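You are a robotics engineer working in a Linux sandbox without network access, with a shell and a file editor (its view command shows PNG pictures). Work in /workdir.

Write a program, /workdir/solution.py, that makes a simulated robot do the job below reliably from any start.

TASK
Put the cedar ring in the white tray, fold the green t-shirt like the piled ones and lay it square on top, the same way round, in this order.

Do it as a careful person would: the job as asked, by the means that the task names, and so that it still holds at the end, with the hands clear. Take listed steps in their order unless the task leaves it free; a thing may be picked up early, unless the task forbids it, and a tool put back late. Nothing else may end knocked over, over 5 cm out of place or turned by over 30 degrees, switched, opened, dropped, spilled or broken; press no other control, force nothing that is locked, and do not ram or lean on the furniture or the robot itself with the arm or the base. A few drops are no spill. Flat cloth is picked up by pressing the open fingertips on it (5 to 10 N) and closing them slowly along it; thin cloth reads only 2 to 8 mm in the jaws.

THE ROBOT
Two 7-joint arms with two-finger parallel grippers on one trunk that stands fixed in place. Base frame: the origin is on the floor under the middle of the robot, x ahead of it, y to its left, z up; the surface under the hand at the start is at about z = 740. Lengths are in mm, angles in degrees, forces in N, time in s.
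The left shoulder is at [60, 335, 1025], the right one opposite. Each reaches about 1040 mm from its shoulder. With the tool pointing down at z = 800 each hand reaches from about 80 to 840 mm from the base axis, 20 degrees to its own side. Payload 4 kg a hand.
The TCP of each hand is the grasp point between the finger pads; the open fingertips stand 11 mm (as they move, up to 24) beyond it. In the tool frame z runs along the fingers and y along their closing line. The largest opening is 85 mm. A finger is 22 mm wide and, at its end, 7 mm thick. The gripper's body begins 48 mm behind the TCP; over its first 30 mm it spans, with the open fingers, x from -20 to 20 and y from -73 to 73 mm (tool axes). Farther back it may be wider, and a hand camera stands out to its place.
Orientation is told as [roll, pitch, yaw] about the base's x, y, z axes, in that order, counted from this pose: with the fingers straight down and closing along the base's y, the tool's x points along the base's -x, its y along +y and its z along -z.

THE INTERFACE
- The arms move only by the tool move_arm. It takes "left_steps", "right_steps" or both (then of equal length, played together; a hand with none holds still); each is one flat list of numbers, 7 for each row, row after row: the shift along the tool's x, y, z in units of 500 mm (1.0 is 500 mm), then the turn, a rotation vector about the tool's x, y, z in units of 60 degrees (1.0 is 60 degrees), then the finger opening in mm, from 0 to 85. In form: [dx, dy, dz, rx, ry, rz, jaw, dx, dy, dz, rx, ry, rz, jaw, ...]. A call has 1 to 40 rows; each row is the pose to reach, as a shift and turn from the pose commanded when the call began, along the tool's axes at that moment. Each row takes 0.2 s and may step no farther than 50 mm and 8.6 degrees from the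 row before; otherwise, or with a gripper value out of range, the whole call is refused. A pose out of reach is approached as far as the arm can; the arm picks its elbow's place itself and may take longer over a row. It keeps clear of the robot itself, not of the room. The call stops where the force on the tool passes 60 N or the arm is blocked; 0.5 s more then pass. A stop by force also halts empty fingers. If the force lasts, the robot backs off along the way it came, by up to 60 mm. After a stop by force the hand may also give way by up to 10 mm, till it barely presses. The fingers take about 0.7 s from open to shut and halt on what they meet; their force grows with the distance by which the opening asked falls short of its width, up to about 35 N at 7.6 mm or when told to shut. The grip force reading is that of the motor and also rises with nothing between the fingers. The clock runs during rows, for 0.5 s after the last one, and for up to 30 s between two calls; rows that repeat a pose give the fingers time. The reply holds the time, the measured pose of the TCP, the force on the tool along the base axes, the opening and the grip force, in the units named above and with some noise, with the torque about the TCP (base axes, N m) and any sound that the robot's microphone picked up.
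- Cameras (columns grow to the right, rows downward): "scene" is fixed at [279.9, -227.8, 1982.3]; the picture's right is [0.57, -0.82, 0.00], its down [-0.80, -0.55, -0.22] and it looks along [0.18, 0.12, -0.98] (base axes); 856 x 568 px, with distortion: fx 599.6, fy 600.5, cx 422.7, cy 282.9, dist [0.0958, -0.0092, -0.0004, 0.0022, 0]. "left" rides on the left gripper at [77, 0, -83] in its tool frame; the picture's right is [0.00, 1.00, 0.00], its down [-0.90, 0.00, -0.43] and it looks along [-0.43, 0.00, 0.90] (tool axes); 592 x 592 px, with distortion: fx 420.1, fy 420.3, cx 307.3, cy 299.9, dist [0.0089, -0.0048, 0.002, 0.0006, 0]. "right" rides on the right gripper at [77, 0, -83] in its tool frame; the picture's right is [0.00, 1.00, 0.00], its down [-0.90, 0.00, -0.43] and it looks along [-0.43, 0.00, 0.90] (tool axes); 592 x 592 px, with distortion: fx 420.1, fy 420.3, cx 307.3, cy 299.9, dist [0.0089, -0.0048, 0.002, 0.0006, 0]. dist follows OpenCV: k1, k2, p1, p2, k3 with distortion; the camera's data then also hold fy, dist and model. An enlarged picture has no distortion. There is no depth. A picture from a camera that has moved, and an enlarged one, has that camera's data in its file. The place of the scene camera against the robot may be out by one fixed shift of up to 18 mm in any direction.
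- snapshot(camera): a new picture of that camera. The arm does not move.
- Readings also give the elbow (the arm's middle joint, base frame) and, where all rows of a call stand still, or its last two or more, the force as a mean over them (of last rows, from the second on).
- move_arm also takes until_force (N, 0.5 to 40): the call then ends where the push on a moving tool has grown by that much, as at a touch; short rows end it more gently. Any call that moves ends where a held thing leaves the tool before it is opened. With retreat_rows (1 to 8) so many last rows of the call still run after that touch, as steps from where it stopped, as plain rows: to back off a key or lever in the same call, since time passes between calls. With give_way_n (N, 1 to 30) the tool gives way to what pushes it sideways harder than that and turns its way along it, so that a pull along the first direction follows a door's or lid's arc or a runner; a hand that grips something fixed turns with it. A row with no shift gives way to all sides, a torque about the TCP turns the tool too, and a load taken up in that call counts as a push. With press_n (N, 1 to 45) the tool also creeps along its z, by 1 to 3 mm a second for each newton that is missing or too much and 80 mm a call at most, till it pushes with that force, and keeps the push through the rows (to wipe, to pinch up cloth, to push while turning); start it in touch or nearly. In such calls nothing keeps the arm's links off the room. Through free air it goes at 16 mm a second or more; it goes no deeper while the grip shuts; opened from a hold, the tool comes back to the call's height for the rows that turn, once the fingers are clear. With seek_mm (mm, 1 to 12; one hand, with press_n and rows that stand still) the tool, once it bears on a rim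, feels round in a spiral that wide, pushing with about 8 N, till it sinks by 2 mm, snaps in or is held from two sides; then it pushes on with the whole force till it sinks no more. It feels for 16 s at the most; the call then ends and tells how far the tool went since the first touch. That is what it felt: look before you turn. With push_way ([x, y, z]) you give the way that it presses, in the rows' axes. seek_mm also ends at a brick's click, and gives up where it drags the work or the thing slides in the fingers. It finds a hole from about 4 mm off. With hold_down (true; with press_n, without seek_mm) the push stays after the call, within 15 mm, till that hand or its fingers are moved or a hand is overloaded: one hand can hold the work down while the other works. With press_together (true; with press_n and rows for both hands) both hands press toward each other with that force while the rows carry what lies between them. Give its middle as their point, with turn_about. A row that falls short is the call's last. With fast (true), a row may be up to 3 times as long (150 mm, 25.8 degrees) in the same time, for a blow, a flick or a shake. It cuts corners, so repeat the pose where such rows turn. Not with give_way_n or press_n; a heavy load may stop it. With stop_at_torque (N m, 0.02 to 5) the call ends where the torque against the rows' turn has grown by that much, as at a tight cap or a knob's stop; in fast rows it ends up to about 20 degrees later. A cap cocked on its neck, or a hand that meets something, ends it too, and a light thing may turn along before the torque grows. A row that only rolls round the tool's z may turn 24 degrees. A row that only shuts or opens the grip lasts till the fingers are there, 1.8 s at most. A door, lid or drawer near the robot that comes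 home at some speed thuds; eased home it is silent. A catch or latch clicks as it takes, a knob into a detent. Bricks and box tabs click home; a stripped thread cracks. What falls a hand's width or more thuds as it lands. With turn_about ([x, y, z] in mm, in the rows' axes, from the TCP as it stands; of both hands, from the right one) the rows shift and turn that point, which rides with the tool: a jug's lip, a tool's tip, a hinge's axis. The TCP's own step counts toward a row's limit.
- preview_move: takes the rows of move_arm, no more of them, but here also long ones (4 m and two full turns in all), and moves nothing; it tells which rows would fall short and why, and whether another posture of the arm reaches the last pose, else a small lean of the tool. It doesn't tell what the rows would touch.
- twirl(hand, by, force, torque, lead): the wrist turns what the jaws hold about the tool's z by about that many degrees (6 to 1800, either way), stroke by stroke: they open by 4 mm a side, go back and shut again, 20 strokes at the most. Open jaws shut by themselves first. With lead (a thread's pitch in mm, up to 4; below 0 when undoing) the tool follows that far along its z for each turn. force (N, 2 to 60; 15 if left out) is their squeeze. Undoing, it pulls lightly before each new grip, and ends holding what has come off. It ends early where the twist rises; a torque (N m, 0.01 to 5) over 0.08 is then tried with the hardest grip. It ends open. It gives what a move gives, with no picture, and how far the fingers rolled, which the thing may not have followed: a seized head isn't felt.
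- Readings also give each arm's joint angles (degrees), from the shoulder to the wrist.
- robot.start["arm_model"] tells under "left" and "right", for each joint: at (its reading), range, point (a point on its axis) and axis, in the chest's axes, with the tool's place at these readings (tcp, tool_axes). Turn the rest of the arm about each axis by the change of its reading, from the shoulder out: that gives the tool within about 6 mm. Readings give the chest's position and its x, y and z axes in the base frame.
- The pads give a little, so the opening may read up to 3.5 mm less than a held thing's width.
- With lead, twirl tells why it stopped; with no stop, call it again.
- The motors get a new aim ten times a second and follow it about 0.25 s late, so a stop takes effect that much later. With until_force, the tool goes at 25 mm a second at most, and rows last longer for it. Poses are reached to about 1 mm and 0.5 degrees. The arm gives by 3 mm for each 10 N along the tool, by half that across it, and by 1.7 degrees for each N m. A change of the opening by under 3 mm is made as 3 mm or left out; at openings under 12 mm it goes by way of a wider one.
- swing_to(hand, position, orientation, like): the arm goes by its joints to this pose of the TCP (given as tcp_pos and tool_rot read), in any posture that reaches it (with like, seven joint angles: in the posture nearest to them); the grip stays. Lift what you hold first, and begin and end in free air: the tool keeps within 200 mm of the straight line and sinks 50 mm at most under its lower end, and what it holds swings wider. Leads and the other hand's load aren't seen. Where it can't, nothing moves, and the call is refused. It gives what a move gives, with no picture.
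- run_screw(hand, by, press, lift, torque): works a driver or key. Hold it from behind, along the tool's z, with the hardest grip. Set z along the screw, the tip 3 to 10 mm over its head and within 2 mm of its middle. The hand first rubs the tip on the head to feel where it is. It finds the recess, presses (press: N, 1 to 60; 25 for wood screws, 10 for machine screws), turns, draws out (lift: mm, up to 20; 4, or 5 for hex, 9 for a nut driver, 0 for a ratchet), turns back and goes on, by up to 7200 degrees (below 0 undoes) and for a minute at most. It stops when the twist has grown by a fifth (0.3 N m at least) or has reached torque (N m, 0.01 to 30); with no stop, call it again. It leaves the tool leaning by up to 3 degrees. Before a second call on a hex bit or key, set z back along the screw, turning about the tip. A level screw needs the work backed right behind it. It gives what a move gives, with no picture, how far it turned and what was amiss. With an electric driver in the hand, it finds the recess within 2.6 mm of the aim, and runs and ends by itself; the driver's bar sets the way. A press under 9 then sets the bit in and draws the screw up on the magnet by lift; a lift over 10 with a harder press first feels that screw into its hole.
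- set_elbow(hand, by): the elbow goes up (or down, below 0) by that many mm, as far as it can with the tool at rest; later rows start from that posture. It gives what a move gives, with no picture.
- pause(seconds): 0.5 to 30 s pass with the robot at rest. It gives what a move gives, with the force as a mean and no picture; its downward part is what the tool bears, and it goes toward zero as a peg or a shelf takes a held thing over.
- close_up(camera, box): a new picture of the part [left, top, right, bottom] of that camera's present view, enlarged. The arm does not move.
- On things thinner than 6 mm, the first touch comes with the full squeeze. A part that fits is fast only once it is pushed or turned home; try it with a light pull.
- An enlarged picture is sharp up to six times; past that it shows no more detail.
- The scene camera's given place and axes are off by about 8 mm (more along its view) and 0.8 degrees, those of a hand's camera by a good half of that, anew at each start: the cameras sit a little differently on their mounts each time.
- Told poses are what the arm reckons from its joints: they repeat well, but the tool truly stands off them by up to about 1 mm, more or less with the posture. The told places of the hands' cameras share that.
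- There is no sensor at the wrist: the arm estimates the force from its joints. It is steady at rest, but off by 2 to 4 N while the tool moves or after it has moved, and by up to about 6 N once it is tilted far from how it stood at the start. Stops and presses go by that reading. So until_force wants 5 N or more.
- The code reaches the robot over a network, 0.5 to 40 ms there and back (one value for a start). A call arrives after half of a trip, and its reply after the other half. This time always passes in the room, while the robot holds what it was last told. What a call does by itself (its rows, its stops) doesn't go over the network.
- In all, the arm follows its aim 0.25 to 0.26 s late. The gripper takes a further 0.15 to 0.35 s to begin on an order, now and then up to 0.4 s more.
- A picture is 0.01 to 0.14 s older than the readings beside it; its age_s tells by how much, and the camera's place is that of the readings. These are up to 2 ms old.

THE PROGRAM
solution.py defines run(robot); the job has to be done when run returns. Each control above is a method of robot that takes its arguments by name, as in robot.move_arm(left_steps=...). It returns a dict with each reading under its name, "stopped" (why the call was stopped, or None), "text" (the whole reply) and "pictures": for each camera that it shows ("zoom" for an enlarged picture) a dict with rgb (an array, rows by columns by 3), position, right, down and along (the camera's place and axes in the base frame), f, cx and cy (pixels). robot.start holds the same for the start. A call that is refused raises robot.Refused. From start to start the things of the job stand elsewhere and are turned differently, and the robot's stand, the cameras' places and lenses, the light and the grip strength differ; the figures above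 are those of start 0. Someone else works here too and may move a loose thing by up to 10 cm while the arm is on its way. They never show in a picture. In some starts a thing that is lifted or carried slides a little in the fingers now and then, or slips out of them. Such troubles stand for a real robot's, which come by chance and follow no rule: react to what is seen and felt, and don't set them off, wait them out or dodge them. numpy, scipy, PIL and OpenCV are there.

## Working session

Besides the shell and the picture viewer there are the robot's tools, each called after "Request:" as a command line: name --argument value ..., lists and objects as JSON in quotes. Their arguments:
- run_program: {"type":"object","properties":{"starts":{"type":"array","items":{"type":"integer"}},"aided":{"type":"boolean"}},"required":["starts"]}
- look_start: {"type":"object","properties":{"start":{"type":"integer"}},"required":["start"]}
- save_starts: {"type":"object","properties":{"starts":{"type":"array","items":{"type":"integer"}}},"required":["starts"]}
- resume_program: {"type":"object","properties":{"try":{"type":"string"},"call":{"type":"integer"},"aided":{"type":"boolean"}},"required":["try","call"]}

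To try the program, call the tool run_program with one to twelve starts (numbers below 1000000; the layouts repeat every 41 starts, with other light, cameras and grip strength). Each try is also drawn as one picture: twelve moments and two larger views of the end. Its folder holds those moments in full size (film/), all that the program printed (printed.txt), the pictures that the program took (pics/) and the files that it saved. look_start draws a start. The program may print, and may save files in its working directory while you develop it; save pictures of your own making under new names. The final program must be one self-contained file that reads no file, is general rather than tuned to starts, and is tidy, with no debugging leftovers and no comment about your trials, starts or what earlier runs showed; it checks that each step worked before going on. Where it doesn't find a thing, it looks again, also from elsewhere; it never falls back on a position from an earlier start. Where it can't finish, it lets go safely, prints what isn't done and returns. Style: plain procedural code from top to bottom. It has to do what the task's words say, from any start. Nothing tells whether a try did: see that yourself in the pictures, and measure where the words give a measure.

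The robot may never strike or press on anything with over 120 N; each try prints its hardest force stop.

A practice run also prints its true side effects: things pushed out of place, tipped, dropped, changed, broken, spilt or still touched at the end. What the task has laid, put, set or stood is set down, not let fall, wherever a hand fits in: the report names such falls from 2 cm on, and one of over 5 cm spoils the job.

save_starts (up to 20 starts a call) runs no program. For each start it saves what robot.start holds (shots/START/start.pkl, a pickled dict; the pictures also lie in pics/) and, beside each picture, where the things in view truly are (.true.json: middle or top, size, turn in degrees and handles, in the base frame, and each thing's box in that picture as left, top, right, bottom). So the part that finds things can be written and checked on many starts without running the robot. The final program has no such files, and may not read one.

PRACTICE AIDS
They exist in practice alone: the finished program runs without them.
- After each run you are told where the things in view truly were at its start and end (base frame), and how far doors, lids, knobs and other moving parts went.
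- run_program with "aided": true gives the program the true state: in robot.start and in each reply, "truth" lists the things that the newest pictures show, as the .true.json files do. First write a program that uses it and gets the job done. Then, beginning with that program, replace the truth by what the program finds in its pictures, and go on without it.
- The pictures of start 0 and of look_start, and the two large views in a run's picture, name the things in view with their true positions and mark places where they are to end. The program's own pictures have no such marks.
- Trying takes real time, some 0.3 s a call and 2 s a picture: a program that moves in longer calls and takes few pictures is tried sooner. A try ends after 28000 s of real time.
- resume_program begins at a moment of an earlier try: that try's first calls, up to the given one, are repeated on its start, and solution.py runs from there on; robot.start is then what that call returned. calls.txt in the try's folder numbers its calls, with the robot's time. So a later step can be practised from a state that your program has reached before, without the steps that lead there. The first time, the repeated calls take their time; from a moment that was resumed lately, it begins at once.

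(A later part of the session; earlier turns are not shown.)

View /workdir/dev/t.png

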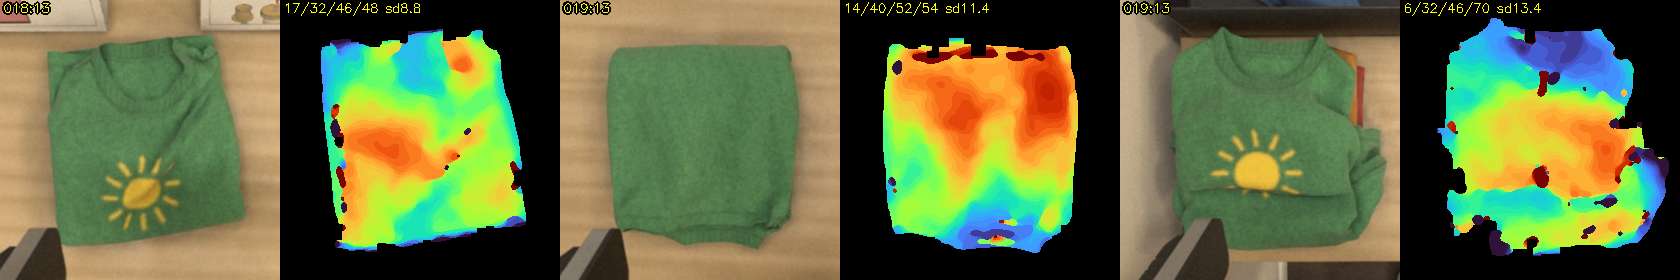

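```bash
cd /workdir; ls; ls dev dev/src; cat dev/build.sh; cat dev/src/1_arm.py
```

```text
dev
pics
runs
shots
solution.py
start0
dev:
a.py
build.sh
core.py
core_009.py
crop.py
data.py
dbg.py
e1.py
e2.py
e3.py
e4.py
e5.py
e6.py
e7.py
flat.py
hm.py
kin.py
last.py
lib.py
lib2.py
m0.png
m1.png
m6.py
m7.py
mkres.py
mock.py
mont.py
ov.py
ov2.py
s1.py
sheet.py
src
t.png
t1.py
t2.py
t3.py
t4.py
t5.py
t6.py
t7.py
t8.py
t9.py
topview.py
var.py
which.py
xb.py

dev/src:
1_arm.py
2_see.py
3_ring.py
4_shirt.py
cd /workdir/dev; cat src/1_arm.py dbg.py src/2_see.py src/3_ring.py src/4_shirt.py which.py var.py > ../solution.py
"""Puts the cedar ring in the white tray, folds the green t-shirt and lays it on the pile.

Lengths are in mm and angles in degrees, in the base frame. The pose of a hand is
[x, y, z of the shut fingertips, yaw, lean along x, lean along y, opening].
"""
import cv2
import numpy as np
from scipy.ndimage import uniform_filter1d
from scipy.spatial import cKDTree
from scipy.spatial.distance import cdist
from scipy.spatial.transform import Rotation as Rot

HANDS = ("left", "right")
SIDE = {"left": 1.0, "right": -1.0}
DOWN = np.diag([-1.0, 1.0, -1.0])
UPPER_ARM, FOREARM, HAND_LENGTH, FINGER, REACH = 420.8, 314.4, 333.5, 24.0, 712.0
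CAMERA_PLACE, CAMERA_TILT = np.array([77.0, 0.0, -83.0 - FINGER]), 25.4
TABLE, VIEW_HEIGHT = 740.0, 615.0
RING_WIDTH, RING_HEIGHT = 48.0, 16.0

# One half of the flat shirt, from the hem round the sleeve to the collar: [along, across].
HALF_SHIRT = np.array([[0, 158], [248, 160], [245, 200], [315, 238], [395, 137], [430, 60], [438, 52], [427, 30]], float)
SHIRT = np.vstack([HALF_SHIRT, HALF_SHIRT[::-1] * [1, -1]])
SHIRT_LENGTH, HEM_WIDTH = SHIRT[:, 0].max(), 2 * SHIRT[0, 1]

# What is known at the moment: the robot, its last reply, the hands' poses and what has been seen.
S = {}


class Trouble(Exception):
    """A step did not go as planned."""


# ---------------------------------------------------------------- geometry

def length(v):
    return float(np.linalg.norm(v))


def unit(v):
    return np.asarray(v, float) / (length(v) + 1e-9)


def heading(v):
    return np.degrees(np.arctan2(v[1], v[0]))


def way(angle):
    return np.array([np.cos(np.radians(angle)), np.sin(np.radians(angle))])


def frame(angle):
    return np.array([way(angle), way(angle + 90)])


def wrap(angle, period=360.0):
    return (angle + period / 2) % period - period / 2


def arccos(value):
    return np.degrees(np.arccos(np.clip(value, -1, 1)))


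def tool_axes(yaw, lean):
    tilt = cv2.Rodrigues(np.radians([lean[1], -lean[0], 0.0]))[0]
    return tilt @ cv2.Rodrigues(np.radians([0.0, 0.0, yaw]))[0] @ DOWN


def axes(pose):
    return tool_axes(pose[3], pose[4:6])


def tcp(pose):
    return pose[:3] - FINGER * axes(pose)[:, 2]


def drawn_back(jaw):
    """How far the open fingertips stand behind the shut ones."""
    return 13.0 * (jaw / 85.0) ** 2


# ---------------------------------------------------------------- reach of the arms

def shoulder(hand):
    return np.array([60.0, 335.0 * SIDE[hand], 1025.0])


def bearing(hand, xy):
    return heading(xy[:2] - shoulder(hand)[:2])


def posture(hand, pose):
    """Bearing, shoulder, elbow and wrist angles of the elbow-up arm, and the wrist's distance."""
    along = axes(pose)[:, 2]
    d = pose[:3] - HAND_LENGTH * along - shoulder(hand)
    span = min(length(d), UPPER_ARM + FOREARM - 1)
    elbow = 180 - arccos((UPPER_ARM ** 2 + FOREARM ** 2 - span ** 2) / (2 * UPPER_ARM * FOREARM))
    upper = arccos(unit(d)[2]) - arccos((UPPER_ARM ** 2 + span ** 2 - FOREARM ** 2) / (2 * UPPER_ARM * span))
    rise, run_out = way(upper + elbow)
    return heading(d), upper, elbow, arccos(np.r_[run_out * unit(d[:2]), rise] @ along), length(d)


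def overreach(hand, pose):
    """1 where the pose is too far for the arm, -1 where it is too near, else 0."""
    *_, wrist, far = posture(hand, pose)
    return 1 if far > REACH or wrist > 110 else -1 if far < 262 else 0


def reachable(hand, pose):
    """The pose, leaned from or toward the shoulder as far as the arm needs."""
    pose = np.array(pose, float)
    stretched = way(bearing(hand, pose)) * arccos(unit(shoulder(hand) - pose[:3])[2])
    for _ in range(120):
        excess = overreach(hand, pose)
        if not excess or length(stretched - pose[4:6]) < 1:
            break
        pose[4:6] += excess * unit(stretched - pose[4:6])
    return pose


def elbow_place(hand, pose):
    out, upper, *_ = posture(hand, pose)
    return shoulder(hand) + UPPER_ARM * np.r_[way(upper)[1] * way(out), way(upper)[0]]


def arm_line(hand, pose):
    """Points along the middle of the arm, from the shoulder to the gripper."""
    along = axes(pose)[:, 2]
    joints = [shoulder(hand), elbow_place(hand, pose), pose[:3] - HAND_LENGTH * along, pose[:3] - 94 * along]
    return np.vstack([np.linspace(a, b, 12) for a, b in zip(joints, joints[1:])])


def clearance(poses):
    return cdist(*[arm_line(h, poses[h]) for h in HANDS]).min() if len(poses) == 2 else np.inf


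def feasible(poses):
    """The poses within reach, with the wrists leaned apart where the arms come close."""
    poses = {h: reachable(h, q) for h, q in poses.items()}
    for _ in range(20):
        if clearance(poses) > 125:
            break
        poses = {h: reachable(h, q - [0, 0, 0, 0, 0, 1.5 * SIDE[h], 0]) for h, q in poses.items()}
    return poses


def grip_pose(hand, point, closing, camera_out=0.0):
    """A pose with both fingertips level, closing along that heading or as near to it as the reach allows.

    The camera stands away from the shoulder, or about camera_out degrees further round to the hand's own side.
    """
    out = bearing(hand, point)
    liked = out + 180 + SIDE[hand] * camera_out
    wanted = liked + wrap(closing + 90 - liked, 180)
    for share in np.linspace(0, 1, 7):
        yaw = wanted + share * wrap(out - wanted, 180)
        for lean in np.arange(0, 26 + 30 * share, 2.0):
            pose = np.r_[point, yaw, lean * way(out + wrap(yaw - out, 180)), 0.0]
            if overreach(hand, pose) <= 0:
                return pose
    raise Trouble(f"the {hand} hand does not reach the place")


# ---------------------------------------------------------------- moving

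def note(reply, hands):
    """Keeps the reply, and takes these hands' poses from its readings."""
    S["reply"] = reply
    for h in hands:
        R = Rot.from_euler("xyz", reply[h + "_tool_rot"], degrees=True).as_matrix() @ DOWN
        lean = unit(R[:2, 2]) * arccos(-R[2, 2])
        yaw = -heading((tool_axes(0.0, lean).T @ R)[:2, 0])
        S[h] = np.r_[reply[h + "_tcp_pos"] + FINGER * R[:, 2], S[h][3] + wrap(yaw - S[h][3]), lean, S[h][6]]


def opening(hand):
    return S["reply"][hand + "_opening"]


def row(hand, pose):
    R = axes(S[hand])
    turn = Rot.from_matrix(R.T @ axes(pose)).as_rotvec(degrees=True)
    return np.r_[R.T @ (tcp(pose) - tcp(S[hand])) / 500.0, turn / 60.0, pose[6]].tolist()


def between(now, aim, step, least=1):
    """Poses from now to aim for the hands together, each within one row of the one before."""
    shift = max(length(aim[h][:3] - now[h][:3]) for h in aim)
    turn = max(length(aim[h][3:6] - now[h][3:6]) for h in aim)
    n = max(least, int(np.ceil(max(shift / step, turn / 8.0) - 1e-6)))
    return [{h: np.r_[(now[h] + (aim[h] - now[h]) * k / n)[:6], aim[h][6]] for h in aim} for k in range(1, n + 1)]


def go(*legs, step=45.0, pressing=False, **options):
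    """Moves along the legs and tells whether a touch that was asked for ended the move.

    A leg is {hand: {p, by, yaw, lean or jaw: value}}, with its own "step" or least "rows" if wanted.
    """
    hands = [h for h in HANDS if any(h in leg for leg in legs)]
    path = [{h: S[h] for h in hands}]
    for leg in legs:
        aim = {h: path[-1][h].copy() for h in hands}
        for h in hands:
            change = leg.get(h, {})
            for key, part in (("p", slice(0, 3)), ("yaw", 3), ("lean", slice(4, 6)), ("jaw", 6)):
                aim[h][part] = change.get(key, aim[h][part])
            aim[h][:3] += change.get("by", 0.0)
        for poses in between(path[-1], aim, leg.get("step", step), leg.get("rows", 1)):
            path += between(path[-1], feasible(poses), 46.0)
    for i in range(1, len(path), 40):
        part = path[i:i + 40]
        steps = {h + "_steps": [v for poses in part for v in row(h, poses[h])] for h in hands}
        reply = S["robot"].move_arm(**steps, **options)
        S.update(part[-1])
        fault = reply["stopped"] or next((f"{key}: {reply[key]}" for key in reply if "out of reach" in key), None)
        note(reply, hands if fault or not pressing else ())
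        if fault and "as much as was asked" in fault:
            return True
        if fault:
            log("!!", fault, [reply[h + "_joint angles"] for h in HANDS], {h: S[h].round().tolist() for h in hands})
            raise Trouble(fault)
    return False


def each(hands, **change):
    return {h: change for h in hands}


def still(hands, rows=2):
    return {**each(hands), "rows": rows}


def at(pose, up=0.0, jaw=None):
    return dict(p=pose[:3] + [0, 0, up], yaw=pose[3], lean=pose[4:6], jaw=pose[6] if jaw is None else jaw)


def swing(hand, pose):
    """Goes to the pose by the joints, with the elbow up."""
    out, upper, elbow, wrist, _ = posture(hand, pose)
    like = np.array([-SIDE[hand] * out, upper, 0.0, elbow, 0.0, wrist, SIDE[hand] * (180 + out - pose[3])])
    angles = Rot.from_matrix(axes(pose) @ DOWN.T).as_euler("xyz", degrees=True)
    reply = S["robot"].swing_to(hand=hand, position=tcp(pose).tolist(), orientation=angles.tolist(), like=like.tolist())
    S[hand] = np.r_[pose[:6], S[hand][6]]
    note(reply, [hand])
    log("swing", hand, reply[hand + "_joint angles"])


def rest_pose(hand):
    return np.array([400.0, 380.0 * SIDE[hand], TABLE + 316, 180.0, 0.0, 0.0, 85.0])


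def untwist():
    """Brings an elbow that has drifted sideways back up."""
    for h in HANDS:
        if length(S["reply"][h + "_elbow"] - elbow_place(h, S[h])) > 80:
            swing(h, S[h])


def pinch(poses, jaw, press=8.0):
    """Presses the open fingertips on the cloth and shuts them; tells whether every hand has cloth."""
    sink = dict.fromkeys(poses, 0.0)

    def leg(gap, up):
        return {h: at(q, up + abs(axes(q)[2, :2]) @ [4, gap / 2] - drawn_back(gap) - sink[h], gap) for h, q in poses.items()}

    go(leg(jaw, 130), leg(jaw, 25), still(poses))
    free = {h: S["reply"][h + "_force"][2] for h in poses}
    go({**leg(jaw, 10), "step": 15}, {**leg(jaw, 0), "step": 5}, still(poses), pressing=True)
    brief("touch", poses)
    for h in poses:
        sink[h] = np.clip(0.4 * (press + free[h] - S["reply"][h + "_force"][2]), -3.0, 4.0)
    go(leg(jaw, 0), leg(0.45 * jaw, 0), leg(0, 0), still(poses, 1), pressing=True)
    brief("shut %s" % np.round(list(sink.values()), 1), poses)
    return holding(poses)


def holding(hands):
    return all(opening(h) > 1.2 for h in hands)


def let_go(hands, jaw=30.0):
    go({**each(hands, jaw=jaw), "rows": 2}, {**each(hands, by=[0, 0, 30]), "step": 15}, each(hands, by=[0, 0, 100]))
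```

```bash
cd /workdir; cat dev/src/2_see.py
```

```text
# ---------------------------------------------------------------- seeing

def project(picture, points):
    d = points - picture["position"]
    x, y = (d @ picture[axis] / (d @ picture["along"]) for axis in ("right", "down"))
    k1, k2, p1, p2, k3 = picture.get("dist", np.zeros(5))
    r2 = x * x + y * y
    gain = 1 + r2 * (k1 + r2 * (k2 + r2 * k3))
    column = picture["cx"] + picture["f"] * (x * gain + 2 * p1 * x * y + p2 * (r2 + 2 * x * x))
    line = picture["cy"] + picture.get("fy", picture["f"]) * (y * gain + 2 * p2 * x * y + p1 * (r2 + 2 * y * y))
    return column.astype(np.float32), line.astype(np.float32)


def top_view(picture, z):
    """The picture laid on the level plane at height z: each pixel's place, and its colour against the table's.

    Brightness, red over green and green over blue are logarithms, so the light and the camera's cast drop out.
    """
    ticks = np.linspace(-0.8, 0.8, 600) * (picture["position"][2] - z)
    places = np.dstack(np.meshgrid(ticks, ticks, indexing="ij")) + picture["position"][:2]
    pixels = project(picture, np.dstack([places, np.full(places.shape[:2], z)]))
    rgb = cv2.remap(picture["rgb"], *pixels, cv2.INTER_LINEAR)
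    rim = (np.minimum(*pixels) < 5) | (np.maximum(*pixels) > len(picture["rgb"]) - 6)
    logs = np.log(cv2.GaussianBlur(rgb.astype(np.float32), (0, 0), 1.0) + 4)
    colours = np.dstack([logs.mean(2), -np.diff(logs, axis=2)])
    key = picture["camera"] + " wood"
    if key not in S:
        light, red, yellow = colours.transpose(2, 0, 1)
        S[key] = np.median(colours[(light > np.median(light)) & (abs(red - 0.2) < 0.12) & (abs(yellow - 0.3) < 0.14)], axis=0)
    light, red, yellow = (colours - S[key]).transpose(2, 0, 1)
    return dict(places=places, pixel=ticks[1] - ticks[0], light=light, rim=rim,
                wood=(abs(red) < 0.07) & (abs(yellow) < 0.09) & (light > -0.55),
                green=((red < -0.27) & (yellow > -0.2)) | ((red < 0.08) & (yellow > 0.35)),
                print=(yellow > 0.55) & (abs(red) < 0.15),
                orange=(yellow > 0.3) & (red > 0.12) & (red < 0.2 + 0.4 * yellow),
                cedar=(red > 0.22) & (yellow < 0.9 * red) & (red < 0.62),
                white=(red < -0.05) & (red > -0.25) & (yellow < -0.08) & (light > -0.15))


def outlines(view, colour, least):
    """The outlines of the patches of that colour that are wider than least and wholly in view, the largest first."""
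    size = max(1, round(least / view["pixel"] / 2)) * 2 + 1
    mask = cv2.morphologyEx(view[colour].astype(np.uint8), cv2.MORPH_OPEN, cv2.getStructuringElement(cv2.MORPH_ELLIPSE, (size, size)))
    found = sorted(cv2.findContours(mask, cv2.RETR_EXTERNAL, cv2.CHAIN_APPROX_NONE)[0], key=cv2.contourArea, reverse=True)
    return [view["places"][c[:, 0, 1], c[:, 0, 0]] for c in found if len(c) > 20 and not view["rim"][c[:, 0, 1], c[:, 0, 0]].any()]


def area(outline):
    return cv2.contourArea(outline.astype(np.float32))


def centroid(outline):
    m = cv2.moments(outline.astype(np.float32))
    return np.array([m["m10"], m["m01"]]) / m["m00"]


def rectangle(outline):
    """Middle, size and angle of the least rectangle round the outline; its first side is the one nearest to x."""
    angle = wrap(cv2.minAreaRect(outline.astype(np.float32))[2], 90)
    own = outline @ frame(angle).T
    return (own.min(0) + own.max(0)) / 2 @ frame(angle), np.ptp(own, axis=0), angle


def resample(outline, step):
    closed = np.vstack([outline, outline[:1]])
    run_length = np.r_[0, np.cumsum(np.linalg.norm(np.diff(closed, axis=0), axis=1))]
    return np.column_stack([np.interp(np.arange(0, run_length[-1], step), run_length, v) for v in closed.T])


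def snapshot(hand):
    """A picture from that hand, with the camera's place corrected by what is known of its error."""
    reply = S["robot"].snapshot(camera=hand)
    log_truth(reply)
    picture = dict(reply["pictures"][hand], camera=hand)
    error = S.get(hand + " error", np.zeros(2)) * (0.5 + 0.5 * (picture["position"][2] - TABLE) / VIEW_HEIGHT)
    picture["position"] = picture["position"] - error @ [picture["right"], picture["down"]]
    return picture


def look_down(hand, xy, yaw=180.0):
    """A picture from straight above xy, with the other hand out of the way."""
    lean = -CAMERA_TILT * way(yaw)
    place = np.r_[xy, TABLE + VIEW_HEIGHT] - tool_axes(yaw, lean) @ CAMERA_PLACE
    go({h: dict(p=place, yaw=yaw, lean=lean, jaw=85) if h == hand else at(rest_pose(h)) for h in HANDS})
    untwist()
    return snapshot(hand)


def shirt_in(picture, z=TABLE + 4):
    found = [o for o in outlines(top_view(picture, z), "green", 4) if area(o) > 8000]
    return resample(found[0], 2.0) if found else None


def ring_in(picture):
    """The middle of the ring's underside; its height follows from how large the ring looks."""
    view, eye = top_view(picture, TABLE), picture["position"]
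    for outline in outlines(view, "cedar", 6):
        narrow, wide = sorted(cv2.minAreaRect(outline.astype(np.float32))[1])
        middle = centroid(outline)
        top = eye[2] + (TABLE - eye[2]) * RING_WIDTH / narrow
        round_enough = wide < 1.3 * narrow and 0.7 < area(outline) / (narrow * wide) < 0.86
        if round_enough and abs(top - TABLE) < 130 and S["front"] < middle[0] < S["back"]:
            z = np.clip(top, TABLE + RING_HEIGHT, TABLE + 80) - RING_HEIGHT / 2
            return eye + (np.r_[middle, TABLE] - eye) * (eye[2] - z) / (eye[2] - TABLE) - [0, 0, RING_HEIGHT / 2]
    return None


def tray_in(picture):
    view = top_view(picture, TABLE + 30)
    view["white"] &= (view["places"][..., 0] > S["front"]) & (view["places"][..., 0] < S["back"])
    for outline in outlines(view, "white", 60):
        middle, size, angle = rectangle(outline)
        if size.min() > 150 and size.max() < 350 and area(outline) > 0.8 * size.prod():
            return dict(middle=middle, size=size, angle=angle)
    return None


def pile_in(picture):
    """The top shirt of the pile; its angle is the heading of the end where the collar's seams show."""
    view = top_view(picture, S["pile top"])
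    for outline in outlines(view, "orange", 10):
        middle, size, angle = rectangle(outline)
        if size.min() > 150 and size.max() < 300 and area(outline) > 0.85 * size.prod():
            own = (view["places"] - middle) @ frame(angle).T / size
            seams = abs(view["light"] - cv2.GaussianBlur(view["light"], (0, 0), 3.0))
            ends = [seams[(abs(own[..., 0] - end) < 0.13) & (abs(own[..., 1]) < 0.3)].mean() for end in (0.3, -0.3)]
            log("pile", middle, size, angle, np.array(ends) * 1000)
            return dict(middle=middle, size=size, angle=angle + 180 * np.argmax(ends))
    return None


def free_run(ticks, share, start):
    """The ends of the stretch round start in which the share of free table stays high."""
    blocked = np.r_[ticks[0], ticks[share < 0.75], ticks[-1]]
    return blocked[blocked < start].max(), blocked[blocked > start].min()


def measure_table(picture, heap):
    """Finds the front, the back and the middle line of the free part of the table round the heap."""
    view = top_view(picture, TABLE)
    x, y = view["places"][:, 0, 0], view["places"][0, :, 1]
    free = view["wood"] | (np.linalg.norm(view["places"] - centroid(heap), axis=2) < np.ptp(heap, axis=0).max() * 0.7)
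    middle = centroid(heap)
    S["front"], S["back"] = free_run(x, free[:, abs(y - middle[1]) < 200].mean(1), middle[0])
    S["middle"] = np.mean(free_run(y, free[(x > middle[0]) & (x < S["back"])].mean(0), middle[1]))
    log("table", S["front"], S["back"], S["middle"])


def camera_error(pictures):
    """The camera's sideways error, from two pictures that it took at one place, turned differently."""
    seen = [centroid(shirt_in(p)) for p in pictures]
    turned = [np.array([p["right"], p["down"]]).T[:2] for p in pictures]
    return np.linalg.solve(turned[0] - turned[1], seen[0] - seen[1])


def see_shirt():
    """The shirt's outline and the middle of its print, if that shows."""
    for aside in (0, 300, -300):
        picture = look_down("left" if aside >= 0 else "right", [S["front"] + 150, S["middle"] + aside])
        outline = shirt_in(picture)
        if outline is not None:
            view = top_view(picture, TABLE + 4)
            spots = [p for p in view["places"][view["print"]] if cv2.pointPolygonTest(outline.astype(np.float32), tuple(p), False) > 0]
            return outline, np.mean(spots, axis=0) if len(spots) * view["pixel"] ** 2 > 300 else None
    raise Trouble("the shirt is not in sight")


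def fit(model, outline, starts):
    """Lays the model's points on the outline; gives the mean gap, the model's origin and its heading."""
    tree, results = cKDTree(outline), []
    for origin, angle in starts:
        for k in range(30):
            gaps, nearest = tree.query(model @ frame(angle) + origin)
            weights = 1 / (1 + (gaps / max(4.0, 40.0 - 2 * k)) ** 2)
            own, seen = np.average(model, 0, weights), np.average(outline[nearest], 0, weights)
            H = ((model - own) * weights[:, None]).T @ (outline[nearest] - seen)
            angle = heading([H[0, 0] + H[1, 1], H[0, 1] - H[1, 0]])
            origin = seen - own @ frame(angle)
        results.append((np.minimum(gaps, 25).mean(), origin, angle))
    return min(results, key=lambda result: result[0])


def fit_shirt(outline):
    """How far the outline is from a flat shirt's, the middle of the hem and the heading from hem to collar."""
    model = resample(SHIRT, 6.0)
    return fit(model, outline, [(outline.mean(0) - model.mean(0) @ frame(a), a) for a in range(0, 360, 30)])


def corners(outline):
    """Indices of the places where the outline turns sharply outward."""
    before, after = outline - np.roll(outline, 15, axis=0), np.roll(outline, -15, axis=0) - outline
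    turn = wrap(heading(after.T) - heading(before.T)) * np.sign(cv2.contourArea(outline.astype(np.float32), True))
    return [i for i in np.flatnonzero(turn > 40) if turn[i] >= np.take(turn, range(i - 14, i + 15), mode="wrap").max()]


def loose_end(outline):
    """The part of the outline that stands out farthest from the bulk of the heap."""
    low = outline.min(0) - 10
    inside = cv2.fillPoly(np.zeros(np.int32(np.ptp(outline, axis=0))[::-1] + 20, np.uint8), [np.int32(outline - low)], 1)
    depth = cv2.distanceTransform(inside, cv2.DIST_L2, 5).T
    gaps = cKDTree(np.argwhere(depth > 0.8 * depth.max()) + low).query(outline)[0]
    return outline[uniform_filter1d(gaps, 35, mode="wrap").argmax()]


def hem_of(outline):
    """The two ends of the best straight edge that is as long as the hem and has the sides running off squarely."""
    best, points = None, corners(outline)
    for i in points:
        for j in points:
            edge = np.take(outline, range(i, i + (j - i) % len(outline) + 1), axis=0, mode="wrap")
            width = length(edge[-1] - edge[0])
            if not 250 < width < 345 or 2.0 * len(edge) > 1.25 * width:
                continue
            bow = abs((edge - edge[0]) @ way(heading(edge[-1] - edge[0]) + 90)).max()
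            sides = [outline[(i - 45) % len(outline)] - edge[0], outline[(j + 45) % len(outline)] - edge[-1]]
            skew = [abs(side @ unit(edge[-1] - edge[0])) + 90 - length(side) for side in sides]
            cost = bow + 0.5 * abs(width - HEM_WIDTH) + 0.5 * min(skew) + 0.2 * max(skew)
            log("hem?", edge[0], edge[-1], width, bow, np.array(skew), cost)
            if cost < 50 and (best is None or cost < best[0]):
                best = cost, edge[0], edge[-1]
    return best and best[1:]


def edge_at(own, axis, place, sign, band=8.0):
    """The outermost reach of the outline along one axis, at a place on the other."""
    off = abs(own[:, 1 - axis] - place)
    return sign * np.max(sign * own[off < off.min() + band, axis])
```

```bash
cd /workdir; cat dev/src/3_ring.py; cat dev/src/4_shirt.py
```

```text
# ---------------------------------------------------------------- the table and the ring

def survey():
    """Finds the shirt and the free part of the table, and measures the left camera's error on the way."""
    for h in HANDS[::-1]:
        swing(h, rest_pose(h))
    for hand, xy in (("left", (420, 50)), ("left", (500, 350)), ("right", (500, -300))):
        heap = shirt_in(look_down(hand, xy))
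        if heap is not None:
            break
    else:
        raise Trouble("the shirt is not in sight")
    above = centroid(heap) - [60, 0]
    S["left error"] = camera_error([look_down("left", above, yaw) for yaw in (90.0, 180.0)])
    picture = snapshot("left")
    measure_table(picture, shirt_in(picture))
    S["spot"] = handover_spot(picture)
    log("error", S["left error"], "spot", S["spot"])


def handover_spot(picture):
    """A bare place on the table, as near to both shoulders as there is one."""
    view = top_view(picture, TABLE)
    bare = cv2.morphologyEx(view["wood"].astype(np.uint8), cv2.MORPH_CLOSE, np.ones((5, 5)))
    places = view["places"][cv2.distanceTransform(bare, cv2.DIST_L2, 5) * view["pixel"] > 80]
    if not len(places):
        raise Trouble("the table has no bare place")
    return places[cdist(places, [shoulder(h)[:2] for h in HANDS]).max(1).argmin()]


def find(name, finder, first):
    """Looks down on the stretch of the table first mm left of its middle, then on the others, till the finder sees its thing."""
    for forward in (130, 260):
        for aside in sorted((440, 0, -440), key=lambda a: abs(a - first)):
            thing = finder(look_down("left" if aside >= 0 else "right", [S["front"] + forward, S["middle"] + aside]))
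            if thing is not None:
                return thing
    raise Trouble(f"the {name} is not in sight")


def lies_in(tray, point):
    return bool(np.all(abs(frame(tray["angle"]) @ (point[:2] - tray["middle"])) < tray["size"] / 2 - 20))


def nearest_hand(point):
    return min(HANDS, key=lambda h: length(point[:2] - shoulder(h)[:2]))


def take_ring(hand, ring):
    """Follows the ring from close above, feels for what it lies on and grips it; gives that height."""
    for _ in range(4):
        pose = grip_pose(hand, ring, 90)
        go({hand: at(pose, 150, 85)}, {hand: at(pose, 50, 85)}, still([hand]))
        seen = ring_in(snapshot(hand))
        if seen is None:
            raise Trouble("the ring is no longer there")
        moved, ring = length((seen - ring)[:2]), seen
        if moved < 20:
            break
    pose = grip_pose(hand, ring, 90)
    go({hand: at(pose, 25, 72)}, still([hand]))
    if not go({hand: at(pose, -30, 72)}, step=5, until_force=6):
        raise Trouble("nothing is felt under the ring")
    ground = S[hand][2] + drawn_back(72)
    brief("ground %.1f ring %s" % (ground, ring.round()), [hand])
    go({hand: dict(p=np.r_[S[hand][:2], ground + 3 - drawn_back(RING_WIDTH)])}, {hand: dict(jaw=0)})
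    brief("ring", [hand])
    if abs(opening(hand) - RING_WIDTH) > 5:
        raise Trouble("the ring is not in the fingers")
    return ground


def set_ring_down(hand, way_points, height):
    """Carries the ring at that height and lowers it at the last point till it touches."""
    poses = [grip_pose(hand, np.r_[xy, height], 90) for xy in way_points]
    go({hand: dict(p=np.r_[S[hand][:2], height])}, *[{hand: at(q)} for q in poses], {hand: at(poses[-1], TABLE + 25 - height)}, still([hand]), step=35)
    touched = go({hand: at(poses[-1], TABLE - 12 - height)}, step=5, until_force=6)
    brief("set %s" % touched, [hand])
    go({hand: dict(jaw=70), "rows": 2}, {hand: dict(by=[0, 0, 150])})


def back_off():
    """Lays down what the hands still hold, opens them and lifts them clear."""
    for h in HANDS:
        try:
            go({h: dict(jaw=max(opening(h) + 20, 40) if opening(h) < 65 else 85), "rows": 2}, {h: dict(p=np.r_[S[h][:2], max(S[h][2], TABLE + 200)])})
        except Trouble as trouble:
            log("back off", trouble)


def put_ring_in_tray():
    """Where one hand does not reach both the ring and the tray, the ring changes hands on the table."""
    tray, aside = find("tray", tray_in, -440), 440
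    for _ in range(8):
        try:
            ring = find("ring", ring_in, aside)
            aside, hand = ring[1] - S["middle"], nearest_hand(tray["middle"])
            direct = length((ring - shoulder(hand))[:2]) < 700 or nearest_hand(ring) == hand
            log("ring at", ring, direct)
            if direct:
                tray = find("tray", tray_in, tray["middle"][1] - S["middle"])
                if lies_in(tray, ring):
                    return
            else:
                hand = nearest_hand(ring)
            go({h: at(rest_pose(h)) for h in HANDS if h != hand})
            ground = take_ring(hand, ring)
            if direct:
                set_ring_down(hand, [tray["middle"] - [25, 0]], TABLE + 80)
            else:
                set_ring_down(hand, [[S["front"] + 85, ring[1] - SIDE[hand] * 150], S["spot"]], ground + 20)
            aside = S[hand][1] - S["middle"]
        except Trouble as trouble:
            log("trouble", trouble)
            back_off()
    raise Trouble("the ring is not in the tray")


def measure_pile():
    """Finds the pile and feels how high it is."""
    S["pile top"] = TABLE + 40
    middle = find("pile", pile_in, 440)["middle"]
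    hand = nearest_hand(middle)
    pose = grip_pose(hand, np.r_[middle, TABLE], 90)
    go({hand: at(pose, 200, 40)}, {hand: at(pose, 100, 40)}, still([hand]))
    if not go({hand: at(pose, 0, 40)}, step=5, until_force=6):
        raise Trouble("the pile is not felt where it shows")
    S["pile top"] = S[hand][2] + drawn_back(40)
    log("pile top", S["pile top"])
    go({hand: at(pose, 200, 40)})
    return find("pile", pile_in, middle[1] - S["middle"])


# ---------------------------------------------------------------- spreading the shirt

def centre_line():
    """Where the shirt is laid: on the table's middle, or as near to it as suits both arms."""
    return float(np.clip(0, S["middle"] - 50, S["middle"] + 45))


def tip_grip(hand, outline, tip):
    """A pinch just inside a tip of the outline, closing along the tip."""
    inward = unit(outline[np.linalg.norm(outline - tip, axis=1) < 70].mean(0) - tip)
    return grip_pose(hand, np.r_[tip + 12 * inward, TABLE], heading(inward))


def draw_out(outline, tip):
    """Lifts the shirt by one tip and lays it out to the right, over itself."""
    hand = "left"
    pose = tip_grip(hand, outline, tip)
    natural = bearing(hand, tip) + 180
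    turn = wrap(90 - heading(tip - centroid(outline)))
    if not pose[4:6].any():
        pose[3] = natural + wrap(pose[3] + turn / 2 - natural, 180) - turn / 2
    pose[3] = np.clip(pose[3], natural - 150, natural + 150)
    if not pinch({hand: pose}, 40):
        raise Trouble("no cloth in the fingers")
    x, y = S["front"] + 210, S["middle"] + 15
    yaw = np.clip(pose[3] + turn, natural - 140, natural + 140)
    go({hand: dict(by=[0, 0, 200])}, {hand: dict(p=[x, y + 110, TABLE + 490])}, {hand: dict(yaw=yaw)}, still([hand], 3),
       {hand: dict(p=[x, y + 60, TABLE + 286])}, {hand: dict(p=[x, y - 220, TABLE + 16], lean=[0, 0])})
    brief("drawn", [hand])
    let_go([hand], 40)


def pair(middle, gap, angle, yaws, **change):
    """A leg for both hands, gap apart round the middle, on a line turned by the angle from the y axis."""
    return {h: dict(p=middle + np.r_[SIDE[h] * gap / 2 * way(90 + angle), 0], yaw=yaws[h] + angle, **change) for h in HANDS}


def hang_up(place, yaws, widest):
    """Lifts what both hands hold to that place, draws it taut between them and gives their distance."""
    across = (S["left"] - S["right"])[:2]
    start, gap, angle = (S["left"] + S["right"])[:3] / 2 + [0, 0, 100], length(across), wrap(heading(across) - 90)
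    gap = min(gap, widest - 20)
    go(each(HANDS, by=[0, 0, 100]), *[pair(start + (place - start) * f, gap, angle * (1 - f), yaws) for f in (0.25, 0.5, 0.75)],
       pair(place, gap, 0, yaws, lean=[10, 0]), still(HANDS))
    go(pair(place, widest, 0, yaws), step=10, until_force=5)
    brief("taut")
    if not holding(HANDS):
        raise Trouble("the cloth has left a hand")
    return length((S["left"] - S["right"])[:2])


def widest_pair(outline, last):
    """The two tips that lie farthest apart, other than the pair that was let go last."""
    points = outline[(abs(outline[:, 1] - S["middle"]) < 245) | (outline[:, 0] < S["front"] + 220)]
    spans = cdist(points, points)
    if last:
        spans[np.ix_(*[np.linalg.norm(points - p, axis=1) < 130 for p in last])] = 0
        spans = np.minimum(spans, spans.T)
    return points[list(np.unravel_index(spans.argmax(), spans.shape))] if spans.max() > 320 else None


def lay_by_tips(outline, tips):
    """Hangs the shirt between two tips and lays it away from the robot; gives the places where they were let go."""
    tips = dict(zip(HANDS, sorted(tips, key=lambda p: -p[1])))
    if not pinch({h: tip_grip(h, outline, tips[h]) for h in HANDS}, 40):
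        raise Trouble("no cloth in the fingers")
    x, y, yaws = S["front"], S["middle"], dict.fromkeys(HANDS, 180.0)
    gap = hang_up(np.array([x + 130, y, TABLE + 410]), yaws, 470) - 12
    go(pair([x + 65, y, TABLE + 346], gap, 0, yaws, lean=[0, 0]), pair([x + 345, y, TABLE + 46], gap, 0, yaws), pair([x + 405, y, TABLE + 11], gap, 0, yaws), step=40)
    places = [S[h][:2].copy() for h in HANDS]
    let_go(HANDS, 40)
    return places


def lay_by_hem(outline, left, right, turned):
    """Lays the shirt by its hem corners, away from the robot or, if turned, across the table."""
    across = unit(left - right)
    inward = way(heading(across) + 90) * np.sign(way(heading(across) + 90) @ (centroid(outline) - left))
    angle, poses, yaws = wrap(heading(across) - 90), {}, {}
    end = -90.0 if turned else 0.0
    for h, corner in zip(HANDS, (left, right)):
        pose = grip_pose(h, np.r_[corner, TABLE], heading(inward))
        sideways = (way(pose[3]) @ inward) ** 2
        pose[:2] += (V["hem_in"] + 10 * sideways) * inward - (V["inset"] - (V["inset"] - 5) * sideways) * SIDE[h] * across
        yaws[h] = min(pose[3] - angle + np.array([-180, 0, 180]), key=lambda yaw: max(abs(yaw + a - bearing(h, corner) - 180) for a in (angle, end)))
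        poses[h] = np.r_[pose[:3], yaws[h] + angle, pose[4:]]
    if not pinch(poses, 30):
        raise Trouble("no cloth in the fingers")
    x, y = S["front"], centre_line()
    above = np.array([x + (240 if turned else 100), y, TABLE + 470])
    gap = min(hang_up(above, yaws, 340 - 2 * V["inset"]) - 10, 322 - 2 * V["inset"])
    if turned:
        side = 1 if S["middle"] >= -15 else -1
        aside = np.array([x + 235, S["middle"] + side * 220, TABLE + 466])
        go(*[pair(above + (aside - above) * f, gap, end * f, yaws) for f in (0.25, 0.5, 0.75, 1)], pair(aside - [0, 0, 100], gap, end, yaws),
           pair([x + 235, -side * 30, TABLE + 11], gap, end, yaws, lean=[0, 0]), step=35)
    else:
        go(pair([x + 5, y, TABLE + 461], gap, 0, yaws, lean=[0, 0]), still(HANDS, 4), pair([x + 25, y, TABLE + 416], gap, 0, yaws),
           pair([x + 380, y, TABLE + 56], gap, 0, yaws, lean=[10, 0]), {**pair([x + 432, y, TABLE + 9], gap, 0, yaws, lean=[15, 0]), "step": 25}, step=35)
    brief("laid")
    right_corner = S["right"][:2].copy()
    let_go(HANDS)
    return right_corner if turned else None


def spread():
    """Lays the shirt out flat, face down and with the hem away from the robot; gives its outline and its axes."""
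    handed_over, last = None, None
    for _ in range(V["lays"]):
        outline, mark = see_shirt()
        misfit, origin, angle = fit_shirt(outline)
        hem = hem_of(outline)
        tips, last = widest_pair(outline, last), None
        log("shirt: misfit", misfit, origin, angle, "mark", mark, "hem", hem, "tips", tips)
        if misfit < 8 and mark is None and abs(wrap(angle - 180)) < 12:
            return outline, origin, angle
        try:
            if hem:
                left, right = sorted(hem, key=lambda p: -p[1])
                turned = False
                if handed_over is not None:
                    left, right = sorted(hem, key=lambda p: length(p - handed_over))
                elif misfit < 10:
                    left, right = sorted(hem, key=lambda p: p @ way(angle + (90 if mark is None else -90)))
                    turned = abs(wrap(heading(left - right) - 90)) > 100
                    if turned:
                        left, right = right, left
                handed_over = None
                handed_over = lay_by_hem(outline, left, right, turned)
            elif tips is not None:
                last = lay_by_tips(outline, tips)
            else:
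                draw_out(outline, loose_end(outline))
        except Trouble as trouble:
            log("trouble", trouble)
            back_off()
    raise Trouble("the shirt does not lie flat")


# ---------------------------------------------------------------- folding

def turn_over(targets, rest, arch=0.375, step=28):
    """Carries the pinched cloth over an arch to the targets, where the grips end mirrored, and lets it go there."""
    legs = [{} for _ in range(10)]
    for h, target in targets.items():
        start, travel = S[h], target - S[h][:2]
        turn = 2 * wrap(heading(travel) - start[3] - 90, 180)
        for leg, f in zip(legs, np.linspace(0.1, 1, 10)):
            done, height = (1 - np.cos(np.pi * f)) / 2, arch * length(travel) * np.sin(np.pi * f) + rest * f
            leg[h] = dict(p=np.r_[start[:2] + done * travel, TABLE + height], yaw=start[3] + done * turn, lean=start[4:6] * (1 - f))
    go(*legs, step=step)
    brief("over", targets)
    let_go(list(targets))


def fold_side(outline, origin, angle, side, half_width):
    """Folds the side to the left (1) or right (-1) of the line from hem to collar, by its hem corner and its cuff."""
    R = frame(angle)
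    own = (outline - origin) @ R.T
    upper = own[own[:, 0] > 230]
    cuff = upper[np.argmax(upper @ [0.2, side])] - [2, side * V["cuff_in"]]
    along = edge_at(own, 0, side * 120, -1) + 20
    corner = np.array([along, edge_at(own, 1, along, side) - side * 6])
    points = dict(zip(HANDS[::-side], (corner, cuff)))
    log("side", side, corner, cuff)
    poses = {h: grip_pose(h, np.r_[p @ R + origin, TABLE], angle + 90) for h, p in points.items()}
    for _ in range(2):
        if pinch(poses, 30):
            break
        let_go(list(poses))
    turn_over({h: np.array([u, side * (2 * half_width + 6) - v]) @ R + origin for h, (u, v) in points.items()}, 14)


def fold_end(outline, left_over, jaw, rest):
    """Folds the far end of the strip over, by its corners, so that left_over mm of its length remain."""
    middle, size, angle = rectangle(outline)
    R = frame(angle)
    own = (outline - middle) @ R.T
    poses, targets = {}, {}
    for h in HANDS:
        along = edge_at(own, 0, SIDE[h] * 60, 1)
        point = np.array([along, edge_at(own, 1, along - 20, SIDE[h])]) - 0.3 * jaw * np.array([1, SIDE[h]])
        poses[h] = grip_pose(h, np.r_[point @ R + middle, TABLE], angle + SIDE[h] * 45, 100)
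        targets[h] = [2 * left_over - size[0] + V["allow"] - point[0], point[1]] @ R + middle
    log("strip", middle, size, angle)
    pinch(poses, jaw)
    turn_over(targets, rest)


# ---------------------------------------------------------------- stacking

def stack(outline, pile):
    """Takes the packet by its fold with both hands and lays it, turned over, on the pile."""
    middle, size, angle = rectangle(outline)
    R = frame(angle)
    own = (outline - middle) @ R.T
    poses, leans = {}, {"left": 22.0, "right": 47.0}
    for h in HANDS:
        across = edge_at(own, 1, size[0] / 2 - 45, SIDE[h]) - SIDE[h] * V["fold_side"]
        point = [edge_at(own, 0, across, 1) - V["fold_in"], across] @ R + middle
        poses[h] = np.r_[point, TABLE, 270 + angle, leans[h] * R[1], 0]
    log("packet", middle, size, angle)
    pinch(poses, V["fold_jaw"], press=12)
    start, gap = (S["left"] + S["right"])[:3] / 2, length((S["left"] - S["right"])[:2])
    top, P = S["pile top"], frame(pile["angle"])

    def leg(xy, z, turn):
        both = pair(np.r_[xy, z], gap, turn, dict.fromkeys(HANDS, 270.0))
        return {h: dict(both[h], lean=leans[h] * way(turn + 90)) for h in HANDS}

    def over_pile(along, up):
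        return leg(pile["middle"] + (along + 4) * P[0], top + up, pile["angle"])

    go(leg(start[:2] - 30 * R[0], TABLE + 90, angle), leg(start[:2] - 150 * R[0], TABLE + 260, angle), leg(start[:2] - 150 * R[0], TABLE + 320, angle),
       over_pile(99, 265), still(HANDS, 3), step=30)
    brief("hung")
    S["robot"].snapshot(camera="left")
    go(over_pile(110, 223), over_pile(-35, 63), over_pile(-88, 20), step=20)
    brief("placed")
    let_go(HANDS, 34)


def result(pile):
    outline = shirt_in(look_down("left", pile["middle"]), S["pile top"] + 12)
    middle, size, angle = rectangle(outline)
    log("result", middle - pile["middle"], size, angle - pile["angle"])


def job():
    survey()
    put_ring_in_tray()
    S["ring done"] = True
    pile = measure_pile()
    outline, origin, angle = spread()
    for side in (1, -1):
        fold_side(outline, origin, angle, side, V["half_width"])
        outline = see_shirt()[0]
    fold_end(outline, V["tuck"], 34, 14)
    fold_end(see_shirt()[0], 222, 44, 26)
    stack(see_shirt()[0], pile)
    result(pile)


def run(robot):
    S.clear()
    S.update({h: np.array([0, 0, 0, 180.0, 0, 0, 85.0]) for h in HANDS}, robot=robot)
    note(robot.start, HANDS)
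    variant(robot)
    try:
        job()
    except (Trouble, robot.Refused) as trouble:
        log("trouble", trouble)
```

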